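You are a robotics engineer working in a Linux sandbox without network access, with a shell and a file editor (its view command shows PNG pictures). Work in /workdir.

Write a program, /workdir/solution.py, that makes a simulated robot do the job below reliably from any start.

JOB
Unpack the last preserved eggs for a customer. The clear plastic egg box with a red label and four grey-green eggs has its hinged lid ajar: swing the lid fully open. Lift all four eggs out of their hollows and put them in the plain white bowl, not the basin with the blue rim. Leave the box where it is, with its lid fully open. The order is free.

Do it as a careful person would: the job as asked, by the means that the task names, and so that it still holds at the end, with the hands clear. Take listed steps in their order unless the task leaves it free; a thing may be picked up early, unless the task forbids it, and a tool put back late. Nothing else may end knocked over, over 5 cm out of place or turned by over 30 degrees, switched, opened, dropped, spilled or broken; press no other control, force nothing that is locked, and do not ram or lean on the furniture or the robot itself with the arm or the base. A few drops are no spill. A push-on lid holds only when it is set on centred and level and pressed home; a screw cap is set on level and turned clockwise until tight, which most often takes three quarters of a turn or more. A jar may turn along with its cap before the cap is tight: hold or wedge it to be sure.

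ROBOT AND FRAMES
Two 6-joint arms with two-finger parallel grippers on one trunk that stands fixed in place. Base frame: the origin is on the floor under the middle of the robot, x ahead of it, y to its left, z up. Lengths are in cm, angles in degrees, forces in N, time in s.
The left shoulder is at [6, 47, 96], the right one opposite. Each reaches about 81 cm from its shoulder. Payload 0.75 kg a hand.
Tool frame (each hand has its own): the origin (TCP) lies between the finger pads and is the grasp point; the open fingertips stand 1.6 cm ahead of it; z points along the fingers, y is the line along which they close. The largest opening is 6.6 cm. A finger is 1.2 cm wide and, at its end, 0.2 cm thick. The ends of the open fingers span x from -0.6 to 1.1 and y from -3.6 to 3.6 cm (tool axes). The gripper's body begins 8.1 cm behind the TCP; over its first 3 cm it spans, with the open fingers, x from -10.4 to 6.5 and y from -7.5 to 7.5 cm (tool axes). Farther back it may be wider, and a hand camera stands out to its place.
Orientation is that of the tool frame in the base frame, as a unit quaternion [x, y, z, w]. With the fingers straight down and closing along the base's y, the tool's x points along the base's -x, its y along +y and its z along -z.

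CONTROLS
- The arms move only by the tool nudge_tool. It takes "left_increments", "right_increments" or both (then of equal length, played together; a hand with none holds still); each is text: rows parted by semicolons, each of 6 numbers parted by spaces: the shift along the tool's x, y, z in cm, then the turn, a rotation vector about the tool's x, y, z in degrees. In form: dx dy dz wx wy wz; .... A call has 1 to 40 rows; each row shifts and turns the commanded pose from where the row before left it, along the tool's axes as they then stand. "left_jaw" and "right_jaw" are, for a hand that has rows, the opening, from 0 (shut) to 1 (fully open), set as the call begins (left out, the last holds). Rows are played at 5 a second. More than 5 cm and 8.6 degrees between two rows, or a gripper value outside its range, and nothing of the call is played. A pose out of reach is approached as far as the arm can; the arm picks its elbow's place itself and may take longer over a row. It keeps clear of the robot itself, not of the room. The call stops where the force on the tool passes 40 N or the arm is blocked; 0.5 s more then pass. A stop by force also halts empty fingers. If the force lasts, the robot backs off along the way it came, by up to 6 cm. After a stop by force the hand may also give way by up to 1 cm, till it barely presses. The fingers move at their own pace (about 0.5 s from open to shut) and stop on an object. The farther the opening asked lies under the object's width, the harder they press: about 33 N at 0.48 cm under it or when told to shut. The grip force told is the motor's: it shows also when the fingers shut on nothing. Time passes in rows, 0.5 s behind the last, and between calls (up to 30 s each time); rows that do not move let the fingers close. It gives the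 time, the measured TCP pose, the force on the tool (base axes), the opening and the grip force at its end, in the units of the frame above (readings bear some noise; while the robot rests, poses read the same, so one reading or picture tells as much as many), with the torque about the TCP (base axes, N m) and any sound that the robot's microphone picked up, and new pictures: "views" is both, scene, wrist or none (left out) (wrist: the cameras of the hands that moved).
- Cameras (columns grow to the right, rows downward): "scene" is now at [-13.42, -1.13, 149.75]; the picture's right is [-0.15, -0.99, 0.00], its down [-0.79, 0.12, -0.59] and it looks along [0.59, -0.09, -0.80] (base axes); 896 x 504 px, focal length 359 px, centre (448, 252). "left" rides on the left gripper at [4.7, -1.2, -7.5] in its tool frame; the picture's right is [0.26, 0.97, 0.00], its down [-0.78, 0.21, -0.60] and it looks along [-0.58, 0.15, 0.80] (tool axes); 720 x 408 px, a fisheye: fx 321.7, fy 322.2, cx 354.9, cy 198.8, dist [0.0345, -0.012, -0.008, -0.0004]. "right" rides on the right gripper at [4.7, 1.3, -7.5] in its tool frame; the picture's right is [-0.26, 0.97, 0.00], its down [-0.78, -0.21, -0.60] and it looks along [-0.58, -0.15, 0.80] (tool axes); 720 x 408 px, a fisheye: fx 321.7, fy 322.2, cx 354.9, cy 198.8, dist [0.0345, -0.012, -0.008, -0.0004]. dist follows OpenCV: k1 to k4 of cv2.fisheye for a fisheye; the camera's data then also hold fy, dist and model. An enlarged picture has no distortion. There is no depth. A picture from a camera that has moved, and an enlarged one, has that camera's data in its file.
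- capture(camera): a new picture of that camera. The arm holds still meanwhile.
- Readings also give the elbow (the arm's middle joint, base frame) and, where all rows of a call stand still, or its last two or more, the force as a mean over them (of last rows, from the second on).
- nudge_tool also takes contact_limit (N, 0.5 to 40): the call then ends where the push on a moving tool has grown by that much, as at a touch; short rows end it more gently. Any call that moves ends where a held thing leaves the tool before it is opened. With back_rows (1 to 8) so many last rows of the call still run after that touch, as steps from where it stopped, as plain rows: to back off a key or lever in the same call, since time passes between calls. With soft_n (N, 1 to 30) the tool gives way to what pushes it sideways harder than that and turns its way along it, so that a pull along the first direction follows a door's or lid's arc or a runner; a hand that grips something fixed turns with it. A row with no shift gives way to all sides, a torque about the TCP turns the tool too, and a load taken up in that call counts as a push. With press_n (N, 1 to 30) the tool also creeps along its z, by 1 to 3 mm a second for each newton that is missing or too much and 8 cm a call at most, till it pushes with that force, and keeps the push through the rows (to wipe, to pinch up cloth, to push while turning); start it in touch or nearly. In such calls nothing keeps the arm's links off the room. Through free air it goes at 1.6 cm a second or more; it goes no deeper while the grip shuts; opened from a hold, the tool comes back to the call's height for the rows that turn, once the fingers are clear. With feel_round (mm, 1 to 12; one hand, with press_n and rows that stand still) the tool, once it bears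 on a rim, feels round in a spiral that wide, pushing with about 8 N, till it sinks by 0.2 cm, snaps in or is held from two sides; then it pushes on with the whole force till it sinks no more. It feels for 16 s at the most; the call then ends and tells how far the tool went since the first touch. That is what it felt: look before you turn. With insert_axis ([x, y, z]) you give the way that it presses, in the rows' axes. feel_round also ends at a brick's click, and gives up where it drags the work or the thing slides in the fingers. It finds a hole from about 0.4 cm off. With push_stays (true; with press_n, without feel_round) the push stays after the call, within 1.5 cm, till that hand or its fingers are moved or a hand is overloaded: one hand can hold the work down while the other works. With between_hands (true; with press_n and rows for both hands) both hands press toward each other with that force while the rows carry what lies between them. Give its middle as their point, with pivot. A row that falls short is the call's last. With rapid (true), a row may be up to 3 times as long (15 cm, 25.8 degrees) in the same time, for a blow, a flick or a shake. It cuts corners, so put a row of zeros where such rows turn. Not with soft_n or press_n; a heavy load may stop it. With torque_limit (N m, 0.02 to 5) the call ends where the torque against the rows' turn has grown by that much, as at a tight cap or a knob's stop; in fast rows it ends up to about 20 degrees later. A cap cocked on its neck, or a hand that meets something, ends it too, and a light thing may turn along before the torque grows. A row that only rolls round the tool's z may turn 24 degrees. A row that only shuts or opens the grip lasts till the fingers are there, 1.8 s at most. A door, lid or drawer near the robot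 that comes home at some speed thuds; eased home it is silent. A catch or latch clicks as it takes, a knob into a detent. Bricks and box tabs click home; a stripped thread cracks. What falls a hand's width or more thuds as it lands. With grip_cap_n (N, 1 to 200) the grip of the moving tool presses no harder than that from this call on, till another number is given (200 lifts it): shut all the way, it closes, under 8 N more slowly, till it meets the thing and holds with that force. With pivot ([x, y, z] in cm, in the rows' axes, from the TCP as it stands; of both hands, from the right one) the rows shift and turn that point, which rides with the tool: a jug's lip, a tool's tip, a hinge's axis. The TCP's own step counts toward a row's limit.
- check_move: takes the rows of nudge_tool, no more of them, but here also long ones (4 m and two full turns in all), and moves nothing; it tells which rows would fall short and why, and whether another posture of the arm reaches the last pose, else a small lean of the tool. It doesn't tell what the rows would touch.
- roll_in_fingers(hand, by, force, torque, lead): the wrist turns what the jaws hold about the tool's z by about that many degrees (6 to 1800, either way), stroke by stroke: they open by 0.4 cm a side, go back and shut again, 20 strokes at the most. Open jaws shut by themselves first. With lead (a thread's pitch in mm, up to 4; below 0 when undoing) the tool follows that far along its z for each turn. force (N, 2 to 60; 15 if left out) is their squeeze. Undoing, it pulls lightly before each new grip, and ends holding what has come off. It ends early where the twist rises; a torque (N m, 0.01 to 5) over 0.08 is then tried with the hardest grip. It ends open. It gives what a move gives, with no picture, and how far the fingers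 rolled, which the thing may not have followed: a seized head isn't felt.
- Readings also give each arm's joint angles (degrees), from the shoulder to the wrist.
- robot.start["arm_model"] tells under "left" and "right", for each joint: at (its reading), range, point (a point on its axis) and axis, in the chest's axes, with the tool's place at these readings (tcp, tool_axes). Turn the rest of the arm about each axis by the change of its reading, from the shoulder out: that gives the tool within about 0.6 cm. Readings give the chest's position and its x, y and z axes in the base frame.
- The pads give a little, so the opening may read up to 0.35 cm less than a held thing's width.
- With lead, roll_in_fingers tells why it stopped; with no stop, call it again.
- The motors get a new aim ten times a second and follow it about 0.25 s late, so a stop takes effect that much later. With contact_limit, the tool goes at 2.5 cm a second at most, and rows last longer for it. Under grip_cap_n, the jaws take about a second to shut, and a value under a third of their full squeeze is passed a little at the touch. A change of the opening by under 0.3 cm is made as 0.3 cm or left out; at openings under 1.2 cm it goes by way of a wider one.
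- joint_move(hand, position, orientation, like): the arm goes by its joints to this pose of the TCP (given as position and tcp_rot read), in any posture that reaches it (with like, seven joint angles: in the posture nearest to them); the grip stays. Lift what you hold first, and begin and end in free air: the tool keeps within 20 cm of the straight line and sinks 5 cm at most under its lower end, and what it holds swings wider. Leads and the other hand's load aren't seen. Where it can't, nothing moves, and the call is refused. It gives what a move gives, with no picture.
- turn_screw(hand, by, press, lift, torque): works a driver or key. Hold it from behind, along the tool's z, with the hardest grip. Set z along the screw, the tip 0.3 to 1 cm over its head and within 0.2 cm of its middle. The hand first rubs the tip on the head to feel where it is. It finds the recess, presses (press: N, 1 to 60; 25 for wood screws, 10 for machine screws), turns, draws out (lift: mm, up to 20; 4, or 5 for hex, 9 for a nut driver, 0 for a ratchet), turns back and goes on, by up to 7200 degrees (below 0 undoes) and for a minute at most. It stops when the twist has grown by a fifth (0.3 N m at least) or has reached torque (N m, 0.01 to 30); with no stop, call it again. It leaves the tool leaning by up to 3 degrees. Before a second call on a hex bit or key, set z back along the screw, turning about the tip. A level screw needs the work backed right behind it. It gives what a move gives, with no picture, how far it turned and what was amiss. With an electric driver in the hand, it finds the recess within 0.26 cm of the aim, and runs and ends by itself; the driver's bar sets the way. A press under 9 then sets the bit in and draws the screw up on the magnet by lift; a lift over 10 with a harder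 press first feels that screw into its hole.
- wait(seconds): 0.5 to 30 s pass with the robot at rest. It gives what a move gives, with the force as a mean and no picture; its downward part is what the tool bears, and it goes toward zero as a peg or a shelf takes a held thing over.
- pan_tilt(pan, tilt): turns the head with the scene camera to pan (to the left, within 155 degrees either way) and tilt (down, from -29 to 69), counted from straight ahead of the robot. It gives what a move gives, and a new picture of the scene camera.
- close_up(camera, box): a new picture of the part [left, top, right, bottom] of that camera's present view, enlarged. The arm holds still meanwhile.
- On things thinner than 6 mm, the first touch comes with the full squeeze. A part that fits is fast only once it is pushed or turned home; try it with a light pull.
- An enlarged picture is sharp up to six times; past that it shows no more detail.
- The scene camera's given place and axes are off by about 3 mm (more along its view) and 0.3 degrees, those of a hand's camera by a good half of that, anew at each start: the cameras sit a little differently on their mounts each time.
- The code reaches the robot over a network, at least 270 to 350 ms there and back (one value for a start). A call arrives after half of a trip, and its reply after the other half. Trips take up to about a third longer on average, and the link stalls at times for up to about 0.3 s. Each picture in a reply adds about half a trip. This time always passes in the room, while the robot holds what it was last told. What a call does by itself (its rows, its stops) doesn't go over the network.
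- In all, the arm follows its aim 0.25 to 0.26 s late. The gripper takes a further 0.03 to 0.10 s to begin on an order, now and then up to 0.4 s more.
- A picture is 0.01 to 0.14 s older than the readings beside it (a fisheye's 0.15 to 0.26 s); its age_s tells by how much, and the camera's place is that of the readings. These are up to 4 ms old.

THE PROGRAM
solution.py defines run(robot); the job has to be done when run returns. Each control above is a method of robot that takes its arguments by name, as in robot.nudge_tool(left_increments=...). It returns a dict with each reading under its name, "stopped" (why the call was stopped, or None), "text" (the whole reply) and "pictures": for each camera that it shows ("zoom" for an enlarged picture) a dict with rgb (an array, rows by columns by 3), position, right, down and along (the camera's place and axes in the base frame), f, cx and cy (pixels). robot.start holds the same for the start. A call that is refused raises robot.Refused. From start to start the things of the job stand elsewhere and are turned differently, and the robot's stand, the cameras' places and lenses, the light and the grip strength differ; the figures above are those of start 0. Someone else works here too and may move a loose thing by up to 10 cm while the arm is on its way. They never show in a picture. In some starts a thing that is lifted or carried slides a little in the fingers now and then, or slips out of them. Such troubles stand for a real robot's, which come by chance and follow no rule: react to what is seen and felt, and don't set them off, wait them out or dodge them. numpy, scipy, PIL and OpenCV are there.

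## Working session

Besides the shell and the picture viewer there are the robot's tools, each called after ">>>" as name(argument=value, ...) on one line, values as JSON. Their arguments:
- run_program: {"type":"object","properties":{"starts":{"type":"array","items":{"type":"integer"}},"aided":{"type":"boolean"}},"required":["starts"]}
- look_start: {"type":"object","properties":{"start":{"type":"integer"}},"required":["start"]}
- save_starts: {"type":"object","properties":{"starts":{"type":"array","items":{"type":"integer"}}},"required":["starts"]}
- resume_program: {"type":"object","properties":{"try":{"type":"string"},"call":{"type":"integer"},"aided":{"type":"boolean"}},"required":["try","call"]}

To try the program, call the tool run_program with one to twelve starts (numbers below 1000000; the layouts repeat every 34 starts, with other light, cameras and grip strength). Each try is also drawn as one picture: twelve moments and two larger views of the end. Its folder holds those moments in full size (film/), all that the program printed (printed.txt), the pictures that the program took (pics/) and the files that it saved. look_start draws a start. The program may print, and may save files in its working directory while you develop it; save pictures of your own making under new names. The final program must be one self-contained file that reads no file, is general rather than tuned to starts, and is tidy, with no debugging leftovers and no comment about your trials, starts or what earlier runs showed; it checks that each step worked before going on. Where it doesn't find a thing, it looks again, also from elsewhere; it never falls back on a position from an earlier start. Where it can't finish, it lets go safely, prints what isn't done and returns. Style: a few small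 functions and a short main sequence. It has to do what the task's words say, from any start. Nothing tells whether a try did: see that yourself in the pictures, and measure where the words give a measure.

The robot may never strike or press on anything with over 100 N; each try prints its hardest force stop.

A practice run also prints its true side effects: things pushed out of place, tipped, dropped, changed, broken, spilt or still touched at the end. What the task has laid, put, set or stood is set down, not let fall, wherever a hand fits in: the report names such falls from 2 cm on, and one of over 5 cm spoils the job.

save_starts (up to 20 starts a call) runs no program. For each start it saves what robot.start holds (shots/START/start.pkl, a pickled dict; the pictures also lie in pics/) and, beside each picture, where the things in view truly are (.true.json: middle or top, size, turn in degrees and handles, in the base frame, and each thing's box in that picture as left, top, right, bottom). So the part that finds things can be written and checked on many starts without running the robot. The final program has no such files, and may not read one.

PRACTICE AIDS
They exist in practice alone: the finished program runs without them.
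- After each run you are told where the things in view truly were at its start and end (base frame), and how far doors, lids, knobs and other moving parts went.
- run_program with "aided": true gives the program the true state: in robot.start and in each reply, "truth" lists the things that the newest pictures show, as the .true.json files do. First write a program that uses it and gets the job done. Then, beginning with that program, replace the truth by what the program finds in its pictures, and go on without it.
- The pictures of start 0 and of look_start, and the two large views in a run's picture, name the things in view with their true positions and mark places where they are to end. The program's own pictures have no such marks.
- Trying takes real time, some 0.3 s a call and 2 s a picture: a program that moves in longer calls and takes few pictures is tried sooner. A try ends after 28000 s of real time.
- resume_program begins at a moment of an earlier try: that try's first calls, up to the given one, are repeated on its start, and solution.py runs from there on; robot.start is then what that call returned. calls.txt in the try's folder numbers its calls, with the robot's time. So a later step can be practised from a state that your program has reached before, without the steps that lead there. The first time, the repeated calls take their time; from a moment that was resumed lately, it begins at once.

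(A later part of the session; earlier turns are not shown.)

>>> run_program(starts=[2052,2053,2054,2055,2056,2057,2058,2059,2060,2061,2062,2063])

```text
start 2052: the program ran to its end; ended at 421 s after 222 calls; force stops 0; side effects: none; picture: runs/023_start2052/film.png
truly, at the start (base frame, cm): large egg box lid middle [44.8, 11.9, 92.2], turned to 23.6 degrees (shut 0.0, open 170.0); large preserved egg middle [40.6, 11.9, 87.5], turned -91.0 degrees; noodle bowl middle [46.1, -19.2, 89.2], turned 81.0 degrees; large preserved egg middle [40.7, 6.5, 87.5], turned 90.0 degrees; large preserved egg middle [40.7, 1.1, 87.5], turned -90.0 degrees; large preserved egg middle [46.4, 6.5, 87.5], turned 90.0 degrees; large egg box middle [43.5, 11.9, 86.4], turned -90.0 degrees; sweet rice cracker pack middle [43.6, 33.1, 89.2], turned -88.0 degrees; sweet rice cracker pack middle [43.4, 33.3, 86.7], turned -92.0 degrees; white tray middle [46.6, 38.5, 88.7], turned -89.0 degrees; sweet rice cracker pack middle [52.4, 33.6, 88.4], turned -86.0 degrees; sweet rice cracker pack middle [53.4, 33.6, 86.2], turned -89.0 degrees; bottle cap middle [66.5, 32.4, 105.3], turned -78.0 degrees; one key middle [64.6, 11.4, 89.6], slid to -0.0 (shut 0.0, open 0.2); two key middle [64.6, 9.1, 89.6], slid to -0.0 (shut 0.0, open 0.2); three key middle [64.6, 6.7, 89.6], slid to -0.0 (shut 0.0, open 0.2)
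truly, at the end (base frame, cm): large egg box lid middle [55.7, 12.5, 86.4], turned to 170.0 degrees (shut 0.0, open 170.0); large preserved egg middle [43.7, -16.1, 90.6], turned 168.0 degrees; noodle bowl middle [46.1, -19.2, 89.2], turned 81.0 degrees; large preserved egg middle [48.2, -22.0, 89.9], turned -49.0 degrees; large preserved egg middle [43.8, -20.6, 89.2], turned -76.0 degrees; large preserved egg middle [47.3, -17.7, 88.2], turned 40.0 degrees; milk biscuit roll middle [42.6, 62.1, 92.5], turned -90.0 degrees; sweet rice cracker pack middle [43.6, 33.1, 89.2], turned -88.0 degrees; white tray middle [46.6, 38.5, 88.7], turned -89.0 degrees; milk biscuit roll middle [42.8, 58.7, 87.9], turned -90.0 degrees; sweet rice cracker pack middle [43.4, 33.3, 86.7], turned -92.0 degrees; sweet rice cracker pack middle [41.9, 69.8, 95.1], turned -168.0 degrees; egg cake pack middle [41.2, 69.6, 92.3], turned -88.0 degrees; milk biscuit roll middle [42.2, 65.5, 87.9], turned -90.0 degrees; sweet rice cracker pack middle [52.4, 33.6, 88.4], turned -86.0 degrees; sweet rice cracker pack middle [53.4, 33.6, 86.2], turned -89.0 degrees
truly, parts that move: large egg box lid turns from 0 (shut) to 170 (open) degrees: 23.6 at the start, 23.6 to 170 on the way, 170 at the end; one key slides from 0 (shut) to 2 (open) mm: -0 at the start, -0 to -0 on the way, -0 at the end; two key slides from 0 (shut) to 2 (open) mm: -0 at the start, -0 to -0 on the way, -0 at the end; three key slides from 0 (shut) to 2 (open) mm: -0 at the start, -0 to -0 on the way, -0 at the end; cash drawer slides from 0 (shut) to 330 (open) mm: 0 at the start, 0 to 0 on the way, 0 at the end; four key slides from 0 (shut) to 2 (open) mm: -0 at the start, -0 to -0 on the way, -0 at the end; five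 key slides from 0 (shut) to 2 (open) mm: -0 at the start, -0 to -0 on the way, -0 at the end; seven key slides from 0 (shut) to 2 (open) mm: -0 at the start, -0 to -0 on the way, -0 at the end

start 2053: the program ran to its end; ended at 408 s after 225 calls; force stops 0; side effects: none; picture: runs/023_start2053/film.png
truly, at the start (base frame, cm): large egg box lid middle [44.8, 11.9, 92.2], turned to 23.6 degrees (shut 0.0, open 170.0); large preserved egg middle [40.6, 11.9, 87.5], turned -91.0 degrees; noodle bowl middle [46.0, -22.9, 89.2], turned -27.0 degrees; large preserved egg middle [40.7, 6.4, 87.5], turned 90.0 degrees; large preserved egg middle [40.7, 1.1, 87.5], turned -90.0 degrees; large preserved egg middle [46.4, 6.4, 87.5], turned 90.0 degrees; sweet rice cracker pack middle [41.9, 69.7, 95.1], turned -168.0 degrees; egg cake pack middle [41.2, 69.6, 92.3], turned -88.0 degrees; milk biscuit roll middle [42.6, 62.1, 92.5], turned -90.0 degrees; milk biscuit roll middle [42.2, 65.5, 87.9], turned -90.0 degrees; milk biscuit roll middle [42.2, 73.2, 87.9], turned -89.0 degrees; milk biscuit roll middle [42.8, 58.7, 87.9], turned -90.0 degrees; sweet rice cracker pack middle [50.8, 73.0, 95.0], turned -174.0 degrees; sesame biscuit roll middle [42.6, 81.0, 87.9], turned -87.0 degrees; egg cake pack middle [51.2, 72.2, 92.3], turned 2.0 degrees; large egg box middle [43.5, 11.9, 86.4], turned -90.0 degrees
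truly, at the end (base frame, cm): large egg box lid middle [56.5, 12.2, 86.4], turned to 170.0 degrees (shut 0.0, open 170.0); large preserved egg middle [45.6, -19.1, 90.3], turned 97.0 degrees; noodle bowl middle [45.9, -22.9, 89.2], turned -27.0 degrees; large preserved egg middle [46.0, -26.6, 90.2], turned 89.0 degrees; large preserved egg middle [43.1, -23.0, 89.2], turned -133.0 degrees; large preserved egg middle [47.9, -22.7, 88.2], turned -2.0 degrees; milk biscuit roll middle [42.6, 62.1, 92.5], turned -90.0 degrees; sweet rice cracker pack middle [43.6, 33.1, 89.2], turned -88.0 degrees; white tray middle [46.6, 38.5, 88.7], turned -89.0 degrees; milk biscuit roll middle [42.8, 58.7, 87.9], turned -90.0 degrees; sweet rice cracker pack middle [43.4, 33.3, 86.7], turned -92.0 degrees; sweet rice cracker pack middle [41.9, 69.7, 95.1], turned -168.0 degrees; egg cake pack middle [41.2, 69.6, 92.3], turned -88.0 degrees; milk biscuit roll middle [42.2, 65.5, 87.9], turned -90.0 degrees; sweet rice cracker pack middle [52.4, 33.6, 88.4], turned -86.0 degrees; sweet rice cracker pack middle [53.4, 33.6, 86.2], turned -89.0 degrees
truly, parts that move: large egg box lid turns from 0 (shut) to 170 (open) degrees: 23.6 at the start, 23.6 to 170 on the way, 170 at the end; cash drawer slides from 0 (shut) to 330 (open) mm: 0 at the start, 0 to 0 on the way, 0 at the end; one key slides from 0 (shut) to 2 (open) mm: -0 at the start, -0 to -0 on the way, -0 at the end; two key slides from 0 (shut) to 2 (open) mm: -0 at the start, -0 to -0 on the way, -0 at the end; three key slides from 0 (shut) to 2 (open) mm: -0 at the start, -0 to -0 on the way, -0 at the end; four key slides from 0 (shut) to 2 (open) mm: -0 at the start, -0 to -0 on the way, -0 at the end; five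 key slides from 0 (shut) to 2 (open) mm: -0 at the start, -0 to -0 on the way, -0 at the end; seven key slides from 0 (shut) to 2 (open) mm: -0 at the start, -0 to -0 on the way, -0 at the end

start 2054: the program ran to its end; ended at 414 s after 220 calls; force stops 0; side effects: none; picture: runs/023_start2054/film.png
truly, at the start (base frame, cm): large egg box lid middle [49.8, 16.9, 92.2], turned to 23.6 degrees (shut 0.0, open 170.0); large preserved egg middle [45.6, 16.9, 87.5], turned -91.0 degrees; noodle bowl middle [51.3, -19.2, 89.2], turned -96.0 degrees; large preserved egg middle [45.7, 11.4, 87.5], turned 90.0 degrees; large preserved egg middle [45.7, 6.0, 87.5], turned -90.0 degrees; large preserved egg middle [51.4, 11.4, 87.5], turned 90.0 degrees; large egg box middle [48.5, 16.9, 86.4], turned -90.0 degrees; sweet rice cracker pack middle [48.6, 38.1, 89.2], turned -88.0 degrees; sweet rice cracker pack middle [48.4, 38.3, 86.7], turned -92.0 degrees; white tray middle [51.6, 43.5, 88.7], turned -89.0 degrees; sweet rice cracker pack middle [57.4, 38.6, 88.4], turned -86.0 degrees; sweet rice cracker pack middle [58.4, 38.6, 86.2], turned -89.0 degrees
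truly, at the end (base frame, cm): large egg box lid middle [60.6, 17.4, 86.4], turned to 170.0 degrees (shut 0.0, open 170.0); large preserved egg middle [51.1, -23.1, 90.4], turned -87.0 degrees; noodle bowl middle [51.3, -19.2, 89.2], turned -96.0 degrees; large preserved egg middle [51.1, -15.9, 90.0], turned -97.0 degrees; large preserved egg middle [48.4, -19.6, 89.3], turned -176.0 degrees; large preserved egg middle [53.1, -19.5, 88.1], turned -1.0 degrees; sweet rice cracker pack middle [48.6, 38.1, 89.2], turned -88.0 degrees; sweet rice cracker pack middle [48.4, 38.3, 86.7], turned -92.0 degrees; white tray middle [51.6, 43.5, 88.7], turned -89.0 degrees; milk biscuit roll middle [47.6, 67.1, 92.5], turned -90.0 degrees; milk biscuit roll middle [47.8, 63.7, 87.9], turned -90.0 degrees; sweet rice cracker pack middle [46.9, 74.7, 95.1], turned -168.0 degrees; sweet rice cracker pack middle [57.4, 38.6, 88.4], turned -86.0 degrees; egg cake pack middle [46.2, 74.6, 92.3], turned -88.0 degrees; milk biscuit roll middle [47.2, 70.5, 87.9], turned -90.0 degrees; sweet rice cracker pack middle [58.4, 38.6, 86.2], turned -89.0 degrees
truly, parts that move: large egg box lid turns from 0 (shut) to 170 (open) degrees: 23.6 at the start, 23.6 to 170 on the way, 170 at the end; one key slides from 0 (shut) to 2 (open) mm: -0 at the start, -0 to -0 on the way, -0 at the end; two key slides from 0 (shut) to 2 (open) mm: -0 at the start, -0 to -0 on the way, -0 at the end; cash drawer slides from 0 (shut) to 330 (open) mm: 0 at the start, 0 to 0 on the way, 0 at the end; three key slides from 0 (shut) to 2 (open) mm: -0 at the start, -0 to -0 on the way, -0 at the end; four key slides from 0 (shut) to 2 (open) mm: -0 at the start, -0 to -0 on the way, -0 at the end; five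 key slides from 0 (shut) to 2 (open) mm: -0 at the start, -0 to -0 on the way, -0 at the end; seven key slides from 0 (shut) to 2 (open) mm: -0 at the start, -0 to -0 on the way, -0 at the end

start 2055: the program ran to its end; ended at 436 s after 224 calls; force stops 0; side effects: none; picture: runs/023_start2055/film.png
truly, at the start (base frame, cm): large egg box lid middle [44.8, 16.9, 92.2], turned to 23.6 degrees (shut 0.0, open 170.0); large preserved egg middle [40.6, 16.9, 87.5], turned -91.0 degrees; noodle bowl middle [42.9, -21.6, 89.2], turned 83.0 degrees; large preserved egg middle [40.7, 11.5, 87.5], turned 90.0 degrees; large preserved egg middle [40.7, 6.1, 87.5], turned -90.0 degrees; large preserved egg middle [46.4, 11.5, 87.5], turned 90.0 degrees; sweet rice cracker pack middle [43.6, 38.1, 89.2], turned -88.0 degrees; large egg box middle [43.5, 16.9, 86.4], turned -90.0 degrees; sweet rice cracker pack middle [43.4, 38.3, 86.7], turned -92.0 degrees; white tray middle [46.6, 43.5, 88.7], turned -89.0 degrees; sweet rice cracker pack middle [52.4, 38.6, 88.4], turned -86.0 degrees; sweet rice cracker pack middle [53.4, 38.6, 86.2], turned -89.0 degrees; bottle cap middle [66.5, 37.4, 105.3], turned -78.0 degrees; bottle cap middle [66.3, 44.1, 105.3], turned -112.0 degrees; milk tea bottle middle [66.5, 37.4, 95.4], turned -78.0 degrees; one key middle [64.6, 16.4, 89.6], slid to -0.0 (shut 0.0, open 0.2)
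truly, at the end (base frame, cm): large egg box lid middle [55.1, 17.2, 86.4], turned to 170.0 degrees (shut 0.0, open 170.0); large preserved egg middle [43.3, -17.6, 90.6], turned 118.0 degrees; noodle bowl middle [42.9, -21.6, 89.2], turned 83.0 degrees; large preserved egg middle [42.8, -25.1, 90.0], turned 96.0 degrees; large preserved egg middle [45.4, -21.4, 88.9], turned 175.0 degrees; large preserved egg middle [40.9, -21.2, 88.3], turned -1.0 degrees; sweet rice cracker pack middle [43.6, 38.1, 89.2], turned -88.0 degrees; sweet rice cracker pack middle [43.4, 38.3, 86.7], turned -92.0 degrees; white tray middle [46.6, 43.5, 88.7], turned -89.0 degrees; milk biscuit roll middle [42.6, 67.1, 92.5], turned -90.0 degrees; milk biscuit roll middle [42.8, 63.7, 87.9], turned -90.0 degrees; sweet rice cracker pack middle [52.4, 38.6, 88.4], turned -86.0 degrees; sweet rice cracker pack middle [41.9, 74.8, 95.1], turned -168.0 degrees; sweet rice cracker pack middle [53.4, 38.6, 86.2], turned -89.0 degrees; egg cake pack middle [41.2, 74.6, 92.3], turned -88.0 degrees; milk biscuit roll middle [42.2, 70.5, 87.9], turned -90.0 degrees
truly, parts that move: large egg box lid turns from 0 (shut) to 170 (open) degrees: 23.6 at the start, 23.6 to 170 on the way, 170 at the end; one key slides from 0 (shut) to 2 (open) mm: -0 at the start, -0 to -0 on the way, -0 at the end; cash drawer slides from 0 (shut) to 330 (open) mm: 0 at the start, 0 to 0 on the way, 0 at the end; two key slides from 0 (shut) to 2 (open) mm: -0 at the start, -0 to -0 on the way, -0 at the end; three key slides from 0 (shut) to 2 (open) mm: -0 at the start, -0 to -0 on the way, -0 at the end; four key slides from 0 (shut) to 2 (open) mm: -0 at the start, -0 to -0 on the way, -0 at the end; five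 key slides from 0 (shut) to 2 (open) mm: -0 at the start, -0 to -0 on the way, -0 at the end; seven key slides from 0 (shut) to 2 (open) mm: -0 at the start, -0 to -0 on the way, -0 at the end

start 2056: the program ran to its end; ended at 394 s after 223 calls; force stops 0; side effects: none; picture: runs/023_start2056/film.png
truly, at the start (base frame, cm): large egg box lid middle [49.8, 11.9, 92.2], turned to 23.6 degrees (shut 0.0, open 170.0); large preserved egg middle [45.6, 11.9, 87.5], turned -91.0 degrees; noodle bowl middle [47.9, -29.0, 89.2], turned 89.0 degrees; large preserved egg middle [45.7, 6.5, 87.5], turned 90.0 degrees; large preserved egg middle [45.7, 1.1, 87.5], turned -90.0 degrees; large preserved egg middle [51.4, 6.5, 87.5], turned 90.0 degrees; large egg box middle [48.5, 11.9, 86.4], turned -90.0 degrees; sweet rice cracker pack middle [48.6, 33.1, 89.2], turned -88.0 degrees; sweet rice cracker pack middle [48.4, 33.3, 86.7], turned -92.0 degrees; white tray middle [51.6, 38.5, 88.7], turned -89.0 degrees; sweet rice cracker pack middle [57.4, 33.6, 88.4], turned -86.0 degrees; sweet rice cracker pack middle [58.4, 33.6, 86.2], turned -89.0 degrees; bottle cap middle [71.5, 32.4, 105.3], turned -78.0 degrees; one key middle [69.6, 11.4, 89.6], slid to -0.0 (shut 0.0, open 0.2)
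truly, at the end (base frame, cm): large egg box lid middle [61.1, 13.1, 86.4], turned to 170.0 degrees (shut 0.0, open 170.0); large preserved egg middle [47.0, -32.5, 90.6], turned -94.0 degrees; noodle bowl middle [47.7, -28.6, 89.2], turned 89.0 degrees; large preserved egg middle [47.9, -25.1, 89.9], turned 73.0 degrees; large preserved egg middle [45.0, -28.5, 89.2], turned -161.0 degrees; large preserved egg middle [49.5, -29.3, 88.2], turned 26.0 degrees; milk biscuit roll middle [47.6, 62.1, 92.5], turned -90.0 degrees; sweet rice cracker pack middle [48.6, 33.1, 89.2], turned -88.0 degrees; milk biscuit roll middle [47.8, 58.7, 87.9], turned -90.0 degrees; white tray middle [51.6, 38.5, 88.7], turned -89.0 degrees; sweet rice cracker pack middle [48.4, 33.3, 86.7], turned -92.0 degrees; sweet rice cracker pack middle [46.9, 69.8, 95.1], turned -168.0 degrees; egg cake pack middle [46.2, 69.6, 92.3], turned -88.0 degrees; milk biscuit roll middle [47.2, 65.5, 87.9], turned -90.0 degrees; sweet rice cracker pack middle [57.4, 33.6, 88.4], turned -86.0 degrees; milk biscuit roll middle [47.2, 73.2, 87.9], turned -89.0 degrees
truly, parts that move: large egg box lid turns from 0 (shut) to 170 (open) degrees: 23.6 at the start, 23.6 to 170 on the way, 170 at the end; one key slides from 0 (shut) to 2 (open) mm: -0 at the start, -0 to -0 on the way, -0 at the end; cash drawer slides from 0 (shut) to 330 (open) mm: 0 at the start, 0 to 0 on the way, 0 at the end; two key slides from 0 (shut) to 2 (open) mm: -0 at the start, -0 to -0 on the way, -0 at the end; three key slides from 0 (shut) to 2 (open) mm: -0 at the start, -0 to -0 on the way, -0 at the end; four key slides from 0 (shut) to 2 (open) mm: -0 at the start, -0 to -0 on the way, -0 at the end; five key slides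 from 0 (shut) to 2 (open) mm: -0 at the start, -0 to -0 on the way, -0 at the end; seven key slides from 0 (shut) to 2 (open) mm: -0 at the start, -0 to -0 on the way, -0 at the end

start 2057: the program ran to its end; ended at 402 s after 225 calls; force stops 0; side effects: none; picture: runs/023_start2057/film.png
truly, at the start (base frame, cm): large egg box lid middle [44.8, 16.9, 92.2], turned to 23.6 degrees (shut 0.0, open 170.0); large preserved egg middle [40.6, 16.9, 87.5], turned -91.0 degrees; noodle bowl middle [43.8, -9.5, 89.2], turned 2.0 degrees; large preserved egg middle [40.7, 11.5, 87.5], turned 90.0 degrees; large preserved egg middle [40.7, 6.1, 87.5], turned -90.0 degrees; large preserved egg middle [46.4, 11.5, 87.5], turned 90.0 degrees; large egg box middle [43.5, 16.9, 86.4], turned -90.0 degrees; sweet rice cracker pack middle [43.6, 38.1, 89.2], turned -88.0 degrees; sweet rice cracker pack middle [43.4, 38.3, 86.7], turned -92.0 degrees; white tray middle [46.6, 43.5, 88.7], turned -89.0 degrees; sweet rice cracker pack middle [52.4, 38.6, 88.4], turned -86.0 degrees; sweet rice cracker pack middle [53.4, 38.6, 86.2], turned -89.0 degrees; bottle cap middle [66.5, 37.4, 105.3], turned -78.0 degrees; reset key middle [64.6, 7.0, 89.6], slid to -0.0 (shut 0.0, open 0.2)
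truly, at the end (base frame, cm): large egg box lid middle [54.0, 18.3, 86.4], turned to 170.0 degrees (shut 0.0, open 170.0); large preserved egg middle [43.9, -5.6, 90.7], turned 112.0 degrees; noodle bowl middle [43.8, -9.5, 89.2], turned 2.0 degrees; large preserved egg middle [43.3, -13.0, 90.0], turned 87.0 degrees; large preserved egg middle [41.0, -9.0, 89.2], turned 178.0 degrees; large preserved egg middle [45.6, -9.3, 88.1], turned 38.0 degrees; sweet rice cracker pack middle [43.6, 38.1, 89.2], turned -88.0 degrees; sweet rice cracker pack middle [43.4, 38.3, 86.7], turned -92.0 degrees; white tray middle [46.6, 43.5, 88.7], turned -89.0 degrees; milk biscuit roll middle [42.6, 67.1, 92.5], turned -90.0 degrees; milk biscuit roll middle [42.8, 63.7, 87.9], turned -90.0 degrees; sweet rice cracker pack middle [52.4, 38.6, 88.4], turned -86.0 degrees; sweet rice cracker pack middle [41.9, 74.8, 95.1], turned -168.0 degrees; sweet rice cracker pack middle [53.4, 38.6, 86.2], turned -89.0 degrees; egg cake pack middle [41.2, 74.6, 92.3], turned -88.0 degrees; milk biscuit roll middle [42.2, 70.5, 87.9], turned -90.0 degrees
truly, parts that move: large egg box lid turns from 0 (shut) to 170 (open) degrees: 23.6 at the start, 23.6 to 170 on the way, 170 at the end; reset key slides from 0 (shut) to 2 (open) mm: -0 at the start, -0 to -0 on the way, -0 at the end; cash drawer slides from 0 (shut) to 330 (open) mm: 0 at the start, 0 to 0 on the way, 0 at the end; one key slides from 0 (shut) to 2 (open) mm: -0 at the start, -0 to -0 on the way, -0 at the end; two key slides from 0 (shut) to 2 (open) mm: -0 at the start, -0 to -0 on the way, -0 at the end; three key slides from 0 (shut) to 2 (open) mm: -0 at the start, -0 to -0 on the way, -0 at the end; four key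 slides from 0 (shut) to 2 (open) mm: -0 at the start, -0 to -0 on the way, -0 at the end; five key slides from 0 (shut) to 2 (open) mm: -0 at the start, -0 to -0 on the way, -0 at the end

start 2058: the program ran to its end; ended at 413 s after 226 calls; force stops 0; side effects: cracker was pushed out of place; picture: runs/023_start2058/film.png
truly, at the start (base frame, cm): large egg box lid middle [49.8, 16.9, 92.2], turned to 23.6 degrees (shut 0.0, open 170.0); large preserved egg middle [45.6, 16.9, 87.5], turned -91.0 degrees; noodle bowl middle [45.7, -22.8, 89.2], turned -76.0 degrees; large preserved egg middle [45.7, 11.4, 87.5], turned 90.0 degrees; large preserved egg middle [45.7, 6.0, 87.5], turned -90.0 degrees; large preserved egg middle [51.4, 11.4, 87.5], turned 90.0 degrees; large egg box middle [48.5, 16.9, 86.4], turned -90.0 degrees; sweet rice cracker pack middle [48.6, 38.1, 89.2], turned -88.0 degrees; sweet rice cracker pack middle [48.4, 38.3, 86.7], turned -92.0 degrees; white tray middle [51.6, 43.5, 88.7], turned -89.0 degrees; sweet rice cracker pack middle [57.4, 38.6, 88.4], turned -86.0 degrees; sweet rice cracker pack middle [58.4, 38.6, 86.2], turned -89.0 degrees
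truly, at the end (base frame, cm): large egg box lid middle [59.6, 18.9, 86.4], turned to 170.0 degrees (shut 0.0, open 170.0); large preserved egg middle [42.1, -21.2, 90.5], turned 175.0 degrees; noodle bowl middle [45.7, -22.8, 89.2], turned -76.0 degrees; large preserved egg middle [48.8, -24.3, 90.1], turned -7.0 degrees; large preserved egg middle [44.3, -25.2, 89.3], turned -50.0 degrees; large preserved egg middle [46.2, -21.0, 88.1], turned -30.0 degrees; sweet rice cracker pack middle [45.0, 39.1, 88.1], turned -90.0 degrees; sweet rice cracker pack middle [46.3, 39.6, 86.2], turned -91.0 degrees; white tray middle [51.6, 44.6, 88.7], turned -91.0 degrees; milk biscuit roll middle [47.6, 67.1, 92.5], turned -90.0 degrees; milk biscuit roll middle [47.8, 63.7, 87.9], turned -90.0 degrees; sweet rice cracker pack middle [57.4, 39.4, 88.1], turned -88.0 degrees; sweet rice cracker pack middle [46.9, 74.7, 95.1], turned -168.0 degrees; egg cake pack middle [46.2, 74.6, 92.3], turned -88.0 degrees; milk biscuit roll middle [47.2, 70.5, 87.9], turned -90.0 degrees; sweet rice cracker pack middle [58.3, 39.4, 86.2], turned -91.0 degrees
truly, parts that move: large egg box lid turns from 0 (shut) to 170 (open) degrees: 23.6 at the start, 23.6 to 170 on the way, 170 at the end; cash drawer slides from 0 (shut) to 330 (open) mm: 0 at the start, 0 to 0 on the way, 0 at the end; one key slides from 0 (shut) to 2 (open) mm: -0 at the start, -0 to -0 on the way, -0 at the end; two key slides from 0 (shut) to 2 (open) mm: -0 at the start, -0 to -0 on the way, -0 at the end; three key slides from 0 (shut) to 2 (open) mm: -0 at the start, -0 to -0 on the way, -0 at the end; four key slides from 0 (shut) to 2 (open) mm: -0 at the start, -0 to -0 on the way, -0 at the end; five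 key slides from 0 (shut) to 2 (open) mm: -0 at the start, -0 to -0 on the way, -0 at the end; seven key slides from 0 (shut) to 2 (open) mm: -0 at the start, -0 to -0 on the way, -0 at the end

start 2059: the program ran to its end; ended at 419 s after 223 calls; force stops 0; side effects: none; picture: runs/023_start2059/film.png
truly, at the start (base frame, cm): large egg box lid middle [44.8, 21.9, 92.2], turned to 23.6 degrees (shut 0.0, open 170.0); large preserved egg middle [40.6, 21.9, 87.5], turned -91.0 degrees; noodle bowl middle [47.0, -13.4, 89.2], turned -83.0 degrees; large preserved egg middle [40.7, 16.5, 87.5], turned 90.0 degrees; large preserved egg middle [40.7, 11.1, 87.5], turned -90.0 degrees; large preserved egg middle [46.4, 16.5, 87.5], turned 90.0 degrees; large egg box middle [43.5, 21.9, 86.4], turned -90.0 degrees; sweet rice cracker pack middle [43.6, 43.1, 89.2], turned -88.0 degrees; sweet rice cracker pack middle [43.4, 43.3, 86.7], turned -92.0 degrees; white tray middle [46.6, 48.5, 88.7], turned -89.0 degrees; sweet rice cracker pack middle [52.4, 43.6, 88.4], turned -86.0 degrees; sweet rice cracker pack middle [53.4, 43.6, 86.2], turned -89.0 degrees; bottle cap middle [66.5, 42.4, 105.3], turned -78.0 degrees; one key middle [64.6, 21.4, 89.6], slid to -0.0 (shut 0.0, open 0.2); two key middle [64.6, 19.1, 89.6], slid to -0.0 (shut 0.0, open 0.2); bottle cap middle [66.3, 49.1, 105.3], turned -112.0 degrees
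truly, at the end (base frame, cm): large egg box lid middle [55.2, 22.6, 86.4], turned to 170.0 degrees (shut 0.0, open 170.0); large preserved egg middle [46.0, -9.7, 90.5], turned 103.0 degrees; noodle bowl middle [47.0, -13.4, 89.2], turned -83.0 degrees; large preserved egg middle [47.5, -16.9, 90.0], turned -57.0 degrees; large preserved egg middle [44.2, -13.8, 89.2], turned -163.0 degrees; large preserved egg middle [48.7, -12.7, 88.1], turned -16.0 degrees; sweet rice cracker pack middle [43.6, 43.1, 89.2], turned -88.0 degrees; sweet rice cracker pack middle [43.4, 43.3, 86.7], turned -92.0 degrees; white tray middle [46.6, 48.5, 88.7], turned -89.0 degrees; sweet rice cracker pack middle [52.4, 43.6, 88.4], turned -86.0 degrees; milk biscuit roll middle [42.6, 72.1, 92.5], turned -90.0 degrees; sweet rice cracker pack middle [53.4, 43.6, 86.2], turned -89.0 degrees; large egg box middle [42.1, 22.7, 86.8], turned -90.0 degrees; milk biscuit roll middle [42.8, 68.7, 87.9], turned -90.0 degrees; bottle cap middle [66.3, 49.1, 105.3], turned -112.0 degrees; bottle cap middle [66.5, 42.4, 105.3], turned -78.0 degrees
truly, parts that move: large egg box lid turns from 0 (shut) to 170 (open) degrees: 23.6 at the start, 23.6 to 170 on the way, 170 at the end; one key slides from 0 (shut) to 2 (open) mm: -0 at the start, -0 to -0 on the way, -0 at the end; two key slides from 0 (shut) to 2 (open) mm: -0 at the start, -0 to -0 on the way, -0 at the end; cash drawer slides from 0 (shut) to 330 (open) mm: 0 at the start, 0 to 0 on the way, 0 at the end; three key slides from 0 (shut) to 2 (open) mm: -0 at the start, -0 to -0 on the way, -0 at the end; four key slides from 0 (shut) to 2 (open) mm: -0 at the start, -0 to -0 on the way, -0 at the end; five key slides from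 0 (shut) to 2 (open) mm: -0 at the start, -0 to -0 on the way, -0 at the end; seven key slides from 0 (shut) to 2 (open) mm: -0 at the start, -0 to -0 on the way, -0 at the end

start 2060: the program ran to its end; ended at 371 s after 204 calls; force stops 0; side effects: none; picture: runs/023_start2060/film.png
truly, at the start (base frame, cm): large egg box lid middle [49.8, 11.9, 92.2], turned to 23.6 degrees (shut 0.0, open 170.0); large preserved egg middle [45.6, 11.9, 87.5], turned -91.0 degrees; noodle bowl middle [52.2, -18.7, 89.2], turned 144.0 degrees; large preserved egg middle [45.7, 6.5, 87.5], turned 90.0 degrees; large preserved egg middle [45.7, 1.1, 87.5], turned -90.0 degrees; large preserved egg middle [51.4, 6.5, 87.5], turned 90.0 degrees; large egg box middle [48.5, 11.9, 86.4], turned -90.0 degrees; sweet rice cracker pack middle [48.6, 33.1, 89.2], turned -88.0 degrees; sweet rice cracker pack middle [48.4, 33.3, 86.7], turned -92.0 degrees; white tray middle [51.6, 38.5, 88.7], turned -89.0 degrees; sweet rice cracker pack middle [57.4, 33.6, 88.4], turned -86.0 degrees; sweet rice cracker pack middle [58.4, 33.6, 86.2], turned -89.0 degrees; bottle cap middle [71.5, 32.4, 105.3], turned -78.0 degrees
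truly, at the end (base frame, cm): large egg box lid middle [60.9, 11.7, 86.4], turned to 170.0 degrees (shut 0.0, open 170.0); large preserved egg middle [48.8, -20.3, 90.3], turned -153.0 degrees; noodle bowl middle [52.2, -18.7, 89.2], turned 144.0 degrees; large preserved egg middle [55.4, -16.7, 90.2], turned 17.0 degrees; large preserved egg middle [50.9, -16.2, 89.2], turned -152.0 degrees; large preserved egg middle [53.1, -20.3, 88.2], turned 50.0 degrees; milk biscuit roll middle [47.6, 62.1, 92.5], turned -90.0 degrees; sweet rice cracker pack middle [48.6, 33.1, 89.2], turned -88.0 degrees; milk biscuit roll middle [47.8, 58.7, 87.9], turned -90.0 degrees; white tray middle [51.6, 38.5, 88.7], turned -89.0 degrees; sweet rice cracker pack middle [48.4, 33.3, 86.7], turned -92.0 degrees; sweet rice cracker pack middle [46.9, 69.8, 95.1], turned -168.0 degrees; egg cake pack middle [46.2, 69.6, 92.3], turned -88.0 degrees; milk biscuit roll middle [47.2, 65.5, 87.9], turned -90.0 degrees; sweet rice cracker pack middle [57.4, 33.6, 88.4], turned -86.0 degrees; milk biscuit roll middle [47.2, 73.2, 87.9], turned -89.0 degrees
truly, parts that move: large egg box lid turns from 0 (shut) to 170 (open) degrees: 23.6 at the start, 23.6 to 170 on the way, 170 at the end; one key slides from 0 (shut) to 2 (open) mm: -0 at the start, -0 to -0 on the way, -0 at the end; cash drawer slides from 0 (shut) to 330 (open) mm: 0 at the start, 0 to 0 on the way, 0 at the end; two key slides from 0 (shut) to 2 (open) mm: -0 at the start, -0 to -0 on the way, -0 at the end; three key slides from 0 (shut) to 2 (open) mm: -0 at the start, -0 to -0 on the way, -0 at the end; four key slides from 0 (shut) to 2 (open) mm: -0 at the start, -0 to -0 on the way, -0 at the end; five key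 slides from 0 (shut) to 2 (open) mm: -0 at the start, -0 to -0 on the way, -0 at the end; seven key slides from 0 (shut) to 2 (open) mm: -0 at the start, -0 to -0 on the way, -0 at the end

start 2061: the program ran to its end; ended at 404 s after 227 calls; force stops 0; side effects: large preserved egg was let fall 2 cm into its place; picture: runs/023_start2061/film.png
truly, at the start (base frame, cm): large egg box lid middle [49.8, 16.9, 92.2], turned to 23.6 degrees (shut 0.0, open 170.0); large preserved egg middle [45.6, 16.9, 87.5], turned -91.0 degrees; noodle bowl middle [51.5, -23.5, 89.2], turned 143.0 degrees; large preserved egg middle [45.7, 11.4, 87.5], turned 90.0 degrees; large preserved egg middle [45.7, 6.0, 87.5], turned -90.0 degrees; large preserved egg middle [51.4, 11.4, 87.5], turned 90.0 degrees; large egg box middle [48.5, 16.9, 86.4], turned -90.0 degrees; sweet rice cracker pack middle [48.6, 38.1, 89.2], turned -88.0 degrees; sweet rice cracker pack middle [48.4, 38.3, 86.7], turned -92.0 degrees; white tray middle [51.6, 43.5, 88.7], turned -89.0 degrees; sweet rice cracker pack middle [57.4, 38.6, 88.4], turned -86.0 degrees
truly, at the end (base frame, cm): large egg box lid middle [60.8, 18.3, 86.4], turned to 170.0 degrees (shut 0.0, open 170.0); large preserved egg middle [50.7, -19.7, 90.4], turned 107.0 degrees; noodle bowl middle [51.5, -23.5, 89.2], turned 143.0 degrees; large preserved egg middle [52.1, -27.1, 90.2], turned -71.0 degrees; large preserved egg middle [53.7, -22.9, 88.6], turned -109.0 degrees; large preserved egg middle [49.2, -23.8, 88.5], turned 12.0 degrees; sweet rice cracker pack middle [48.6, 38.1, 89.2], turned -88.0 degrees; sweet rice cracker pack middle [48.4, 38.3, 86.7], turned -92.0 degrees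; white tray middle [51.6, 43.5, 88.7], turned -89.0 degrees; milk biscuit roll middle [47.6, 67.1, 92.5], turned -90.0 degrees; milk biscuit roll middle [47.8, 63.7, 87.9], turned -90.0 degrees; sweet rice cracker pack middle [57.4, 38.6, 88.4], turned -86.0 degrees; sweet rice cracker pack middle [46.9, 74.7, 95.1], turned -168.0 degrees; egg cake pack middle [46.2, 74.6, 92.3], turned -88.0 degrees; milk biscuit roll middle [47.2, 70.5, 87.9], turned -90.0 degrees; sweet rice cracker pack middle [58.4, 38.6, 86.2], turned -89.0 degrees
truly, parts that move: large egg box lid turns from 0 (shut) to 170 (open) degrees: 23.6 at the start, 23.6 to 170 on the way, 170 at the end; cash drawer slides from 0 (shut) to 330 (open) mm: 0 at the start, 0 to 0 on the way, 0 at the end; one key slides from 0 (shut) to 2 (open) mm: -0 at the start, -0 to -0 on the way, -0 at the end; two key slides from 0 (shut) to 2 (open) mm: -0 at the start, -0 to -0 on the way, -0 at the end; three key slides from 0 (shut) to 2 (open) mm: -0 at the start, -0 to -0 on the way, -0 at the end; four key slides from 0 (shut) to 2 (open) mm: -0 at the start, -0 to -0 on the way, -0 at the end; five key slides from 0 (shut) to 2 (open) mm: -0 at the start, -0 to -0 on the way, -0 at the end; seven key slides from 0 (shut) to 2 (open) mm: -0 at the start, -0 to -0 on the way, -0 at the end

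start 2062: the program ran to its end; ended at 404 s after 222 calls; force stops 0; side effects: none; picture: runs/023_start2062/film.png
truly, at the start (base frame, cm): large egg box lid middle [39.8, 16.9, 92.2], turned to 23.6 degrees (shut 0.0, open 170.0); large preserved egg middle [35.6, 16.9, 87.5], turned -91.0 degrees; noodle bowl middle [41.8, -17.6, 89.2], turned -30.0 degrees; large preserved egg middle [35.7, 11.5, 87.5], turned 90.0 degrees; large preserved egg middle [35.7, 6.1, 87.5], turned -90.0 degrees; large preserved egg middle [41.4, 11.5, 87.5], turned 90.0 degrees; sweet rice cracker pack middle [38.6, 38.1, 89.2], turned -88.0 degrees; sweet rice cracker pack middle [38.4, 38.3, 86.7], turned -92.0 degrees; large egg box middle [38.5, 16.9, 86.4], turned -90.0 degrees; sweet rice cracker pack middle [47.4, 38.6, 88.4], turned -86.0 degrees; white tray middle [41.6, 43.5, 88.7], turned -89.0 degrees; bottle cap middle [61.5, 37.4, 105.3], turned -78.0 degrees; sweet rice cracker pack middle [48.4, 38.6, 86.2], turned -89.0 degrees; bottle cap middle [61.3, 44.1, 105.3], turned -112.0 degrees; milk tea bottle middle [61.5, 37.4, 95.4], turned -78.0 degrees; one key middle [59.6, 16.4, 89.6], slid to -0.0 (shut 0.0, open 0.2)
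truly, at the end (base frame, cm): large egg box lid middle [50.1, 19.0, 86.4], turned to 170.0 degrees (shut 0.0, open 170.0); large preserved egg middle [41.8, -21.3, 90.4], turned 99.0 degrees; noodle bowl middle [41.6, -17.3, 89.2], turned -32.0 degrees; large preserved egg middle [41.3, -13.8, 90.0], turned -80.0 degrees; large preserved egg middle [39.0, -17.8, 89.0], turned -158.0 degrees; large preserved egg middle [43.7, -17.5, 88.3], turned 88.0 degrees; sweet rice cracker pack middle [38.5, 38.5, 89.2], turned -89.0 degrees; white tray middle [41.6, 43.8, 88.7], turned -90.0 degrees; sweet rice cracker pack middle [38.3, 38.7, 86.7], turned -93.0 degrees; milk biscuit roll middle [37.6, 67.1, 92.5], turned -90.0 degrees; sweet rice cracker pack middle [47.3, 38.8, 88.4], turned -87.0 degrees; milk biscuit roll middle [37.8, 63.7, 87.9], turned -90.0 degrees; sweet rice cracker pack middle [48.3, 38.8, 86.2], turned -90.0 degrees; bottle cap middle [61.3, 44.1, 105.3], turned -112.0 degrees; sweet rice cracker pack middle [36.9, 74.8, 95.1], turned -168.0 degrees; bottle cap middle [61.5, 37.4, 105.3], turned -78.0 degrees
truly, parts that move: large egg box lid turns from 0 (shut) to 170 (open) degrees: 23.6 at the start, 23.6 to 170 on the way, 170 at the end; one key slides from 0 (shut) to 2 (open) mm: -0 at the start, -0 to -0 on the way, -0 at the end; cash drawer slides from 0 (shut) to 330 (open) mm: 0 at the start, 0 to 0 on the way, 0 at the end; two key slides from 0 (shut) to 2 (open) mm: -0 at the start, -0 to -0 on the way, -0 at the end; three key slides from 0 (shut) to 2 (open) mm: -0 at the start, -0 to -0 on the way, -0 at the end; four key slides from 0 (shut) to 2 (open) mm: -0 at the start, -0 to -0 on the way, -0 at the end; five key slides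 from 0 (shut) to 2 (open) mm: -0 at the start, -0 to -0 on the way, -0 at the end; seven key slides from 0 (shut) to 2 (open) mm: -0 at the start, -0 to -0 on the way, -0 at the end

start 2063: the program ran to its end; ended at 426 s after 222 calls; force stops 0; side effects: none; picture: runs/023_start2063/film.png
truly, at the start (base frame, cm): large egg box lid middle [44.8, 16.9, 92.2], turned to 23.6 degrees (shut 0.0, open 170.0); large preserved egg middle [40.6, 16.9, 87.5], turned -91.0 degrees; noodle bowl middle [43.9, -22.7, 89.2], turned -159.0 degrees; large preserved egg middle [40.7, 11.5, 87.5], turned 90.0 degrees; large preserved egg middle [40.7, 6.1, 87.5], turned -90.0 degrees; large preserved egg middle [46.4, 11.5, 87.5], turned 90.0 degrees; large egg box middle [43.5, 16.9, 86.4], turned -90.0 degrees; sweet rice cracker pack middle [43.6, 38.1, 89.2], turned -88.0 degrees; sweet rice cracker pack middle [43.4, 38.3, 86.7], turned -92.0 degrees; white tray middle [46.6, 43.5, 88.7], turned -89.0 degrees; sweet rice cracker pack middle [52.4, 38.6, 88.4], turned -86.0 degrees; sweet rice cracker pack middle [53.4, 38.6, 86.2], turned -89.0 degrees; bottle cap middle [66.5, 37.4, 105.3], turned -78.0 degrees; one key middle [64.6, 16.4, 89.6], slid to -0.0 (shut 0.0, open 0.2); two key middle [64.6, 14.1, 89.6], slid to -0.0 (shut 0.0, open 0.2); three key middle [64.6, 11.7, 89.6], slid to -0.0 (shut 0.0, open 0.2)
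truly, at the end (base frame, cm): large egg box lid middle [56.1, 17.0, 86.4], turned to 170.0 degrees (shut 0.0, open 170.0); large preserved egg middle [43.9, -18.9, 90.4], turned 100.0 degrees; noodle bowl middle [43.9, -22.7, 89.2], turned -159.0 degrees; large preserved egg middle [44.0, -26.3, 90.1], turned 92.0 degrees; large preserved egg middle [46.4, -22.4, 88.9], turned -163.0 degrees; large preserved egg middle [41.9, -22.5, 88.3], turned -6.0 degrees; sweet rice cracker pack middle [43.6, 38.1, 89.2], turned -88.0 degrees; sweet rice cracker pack middle [43.4, 38.3, 86.7], turned -92.0 degrees; white tray middle [46.6, 43.5, 88.7], turned -89.0 degrees; milk biscuit roll middle [42.6, 67.1, 92.5], turned -90.0 degrees; milk biscuit roll middle [42.8, 63.7, 87.9], turned -90.0 degrees; sweet rice cracker pack middle [52.4, 38.6, 88.4], turned -86.0 degrees; sweet rice cracker pack middle [41.9, 74.8, 95.1], turned -168.0 degrees; sweet rice cracker pack middle [53.4, 38.6, 86.2], turned -89.0 degrees; egg cake pack middle [41.2, 74.6, 92.3], turned -88.0 degrees; milk biscuit roll middle [42.2, 70.5, 87.9], turned -90.0 degrees
truly, parts that move: large egg box lid turns from 0 (shut) to 170 (open) degrees: 23.6 at the start, 23.6 to 170 on the way, 170 at the end; one key slides from 0 (shut) to 2 (open) mm: -0 at the start, -0 to -0 on the way, -0 at the end; two key slides from 0 (shut) to 2 (open) mm: -0 at the start, -0 to -0 on the way, -0 at the end; three key slides from 0 (shut) to 2 (open) mm: -0 at the start, -0 to -0 on the way, -0 at the end; cash drawer slides from 0 (shut) to 330 (open) mm: 0 at the start, 0 to 0 on the way, 0 at the end; four key slides from 0 (shut) to 2 (open) mm: -0 at the start, -0 to -0 on the way, -0 at the end; five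 key slides from 0 (shut) to 2 (open) mm: -0 at the start, -0 to -0 on the way, -0 at the end; seven key slides from 0 (shut) to 2 (open) mm: -0 at the start, -0 to -0 on the way, -0 at the end
```

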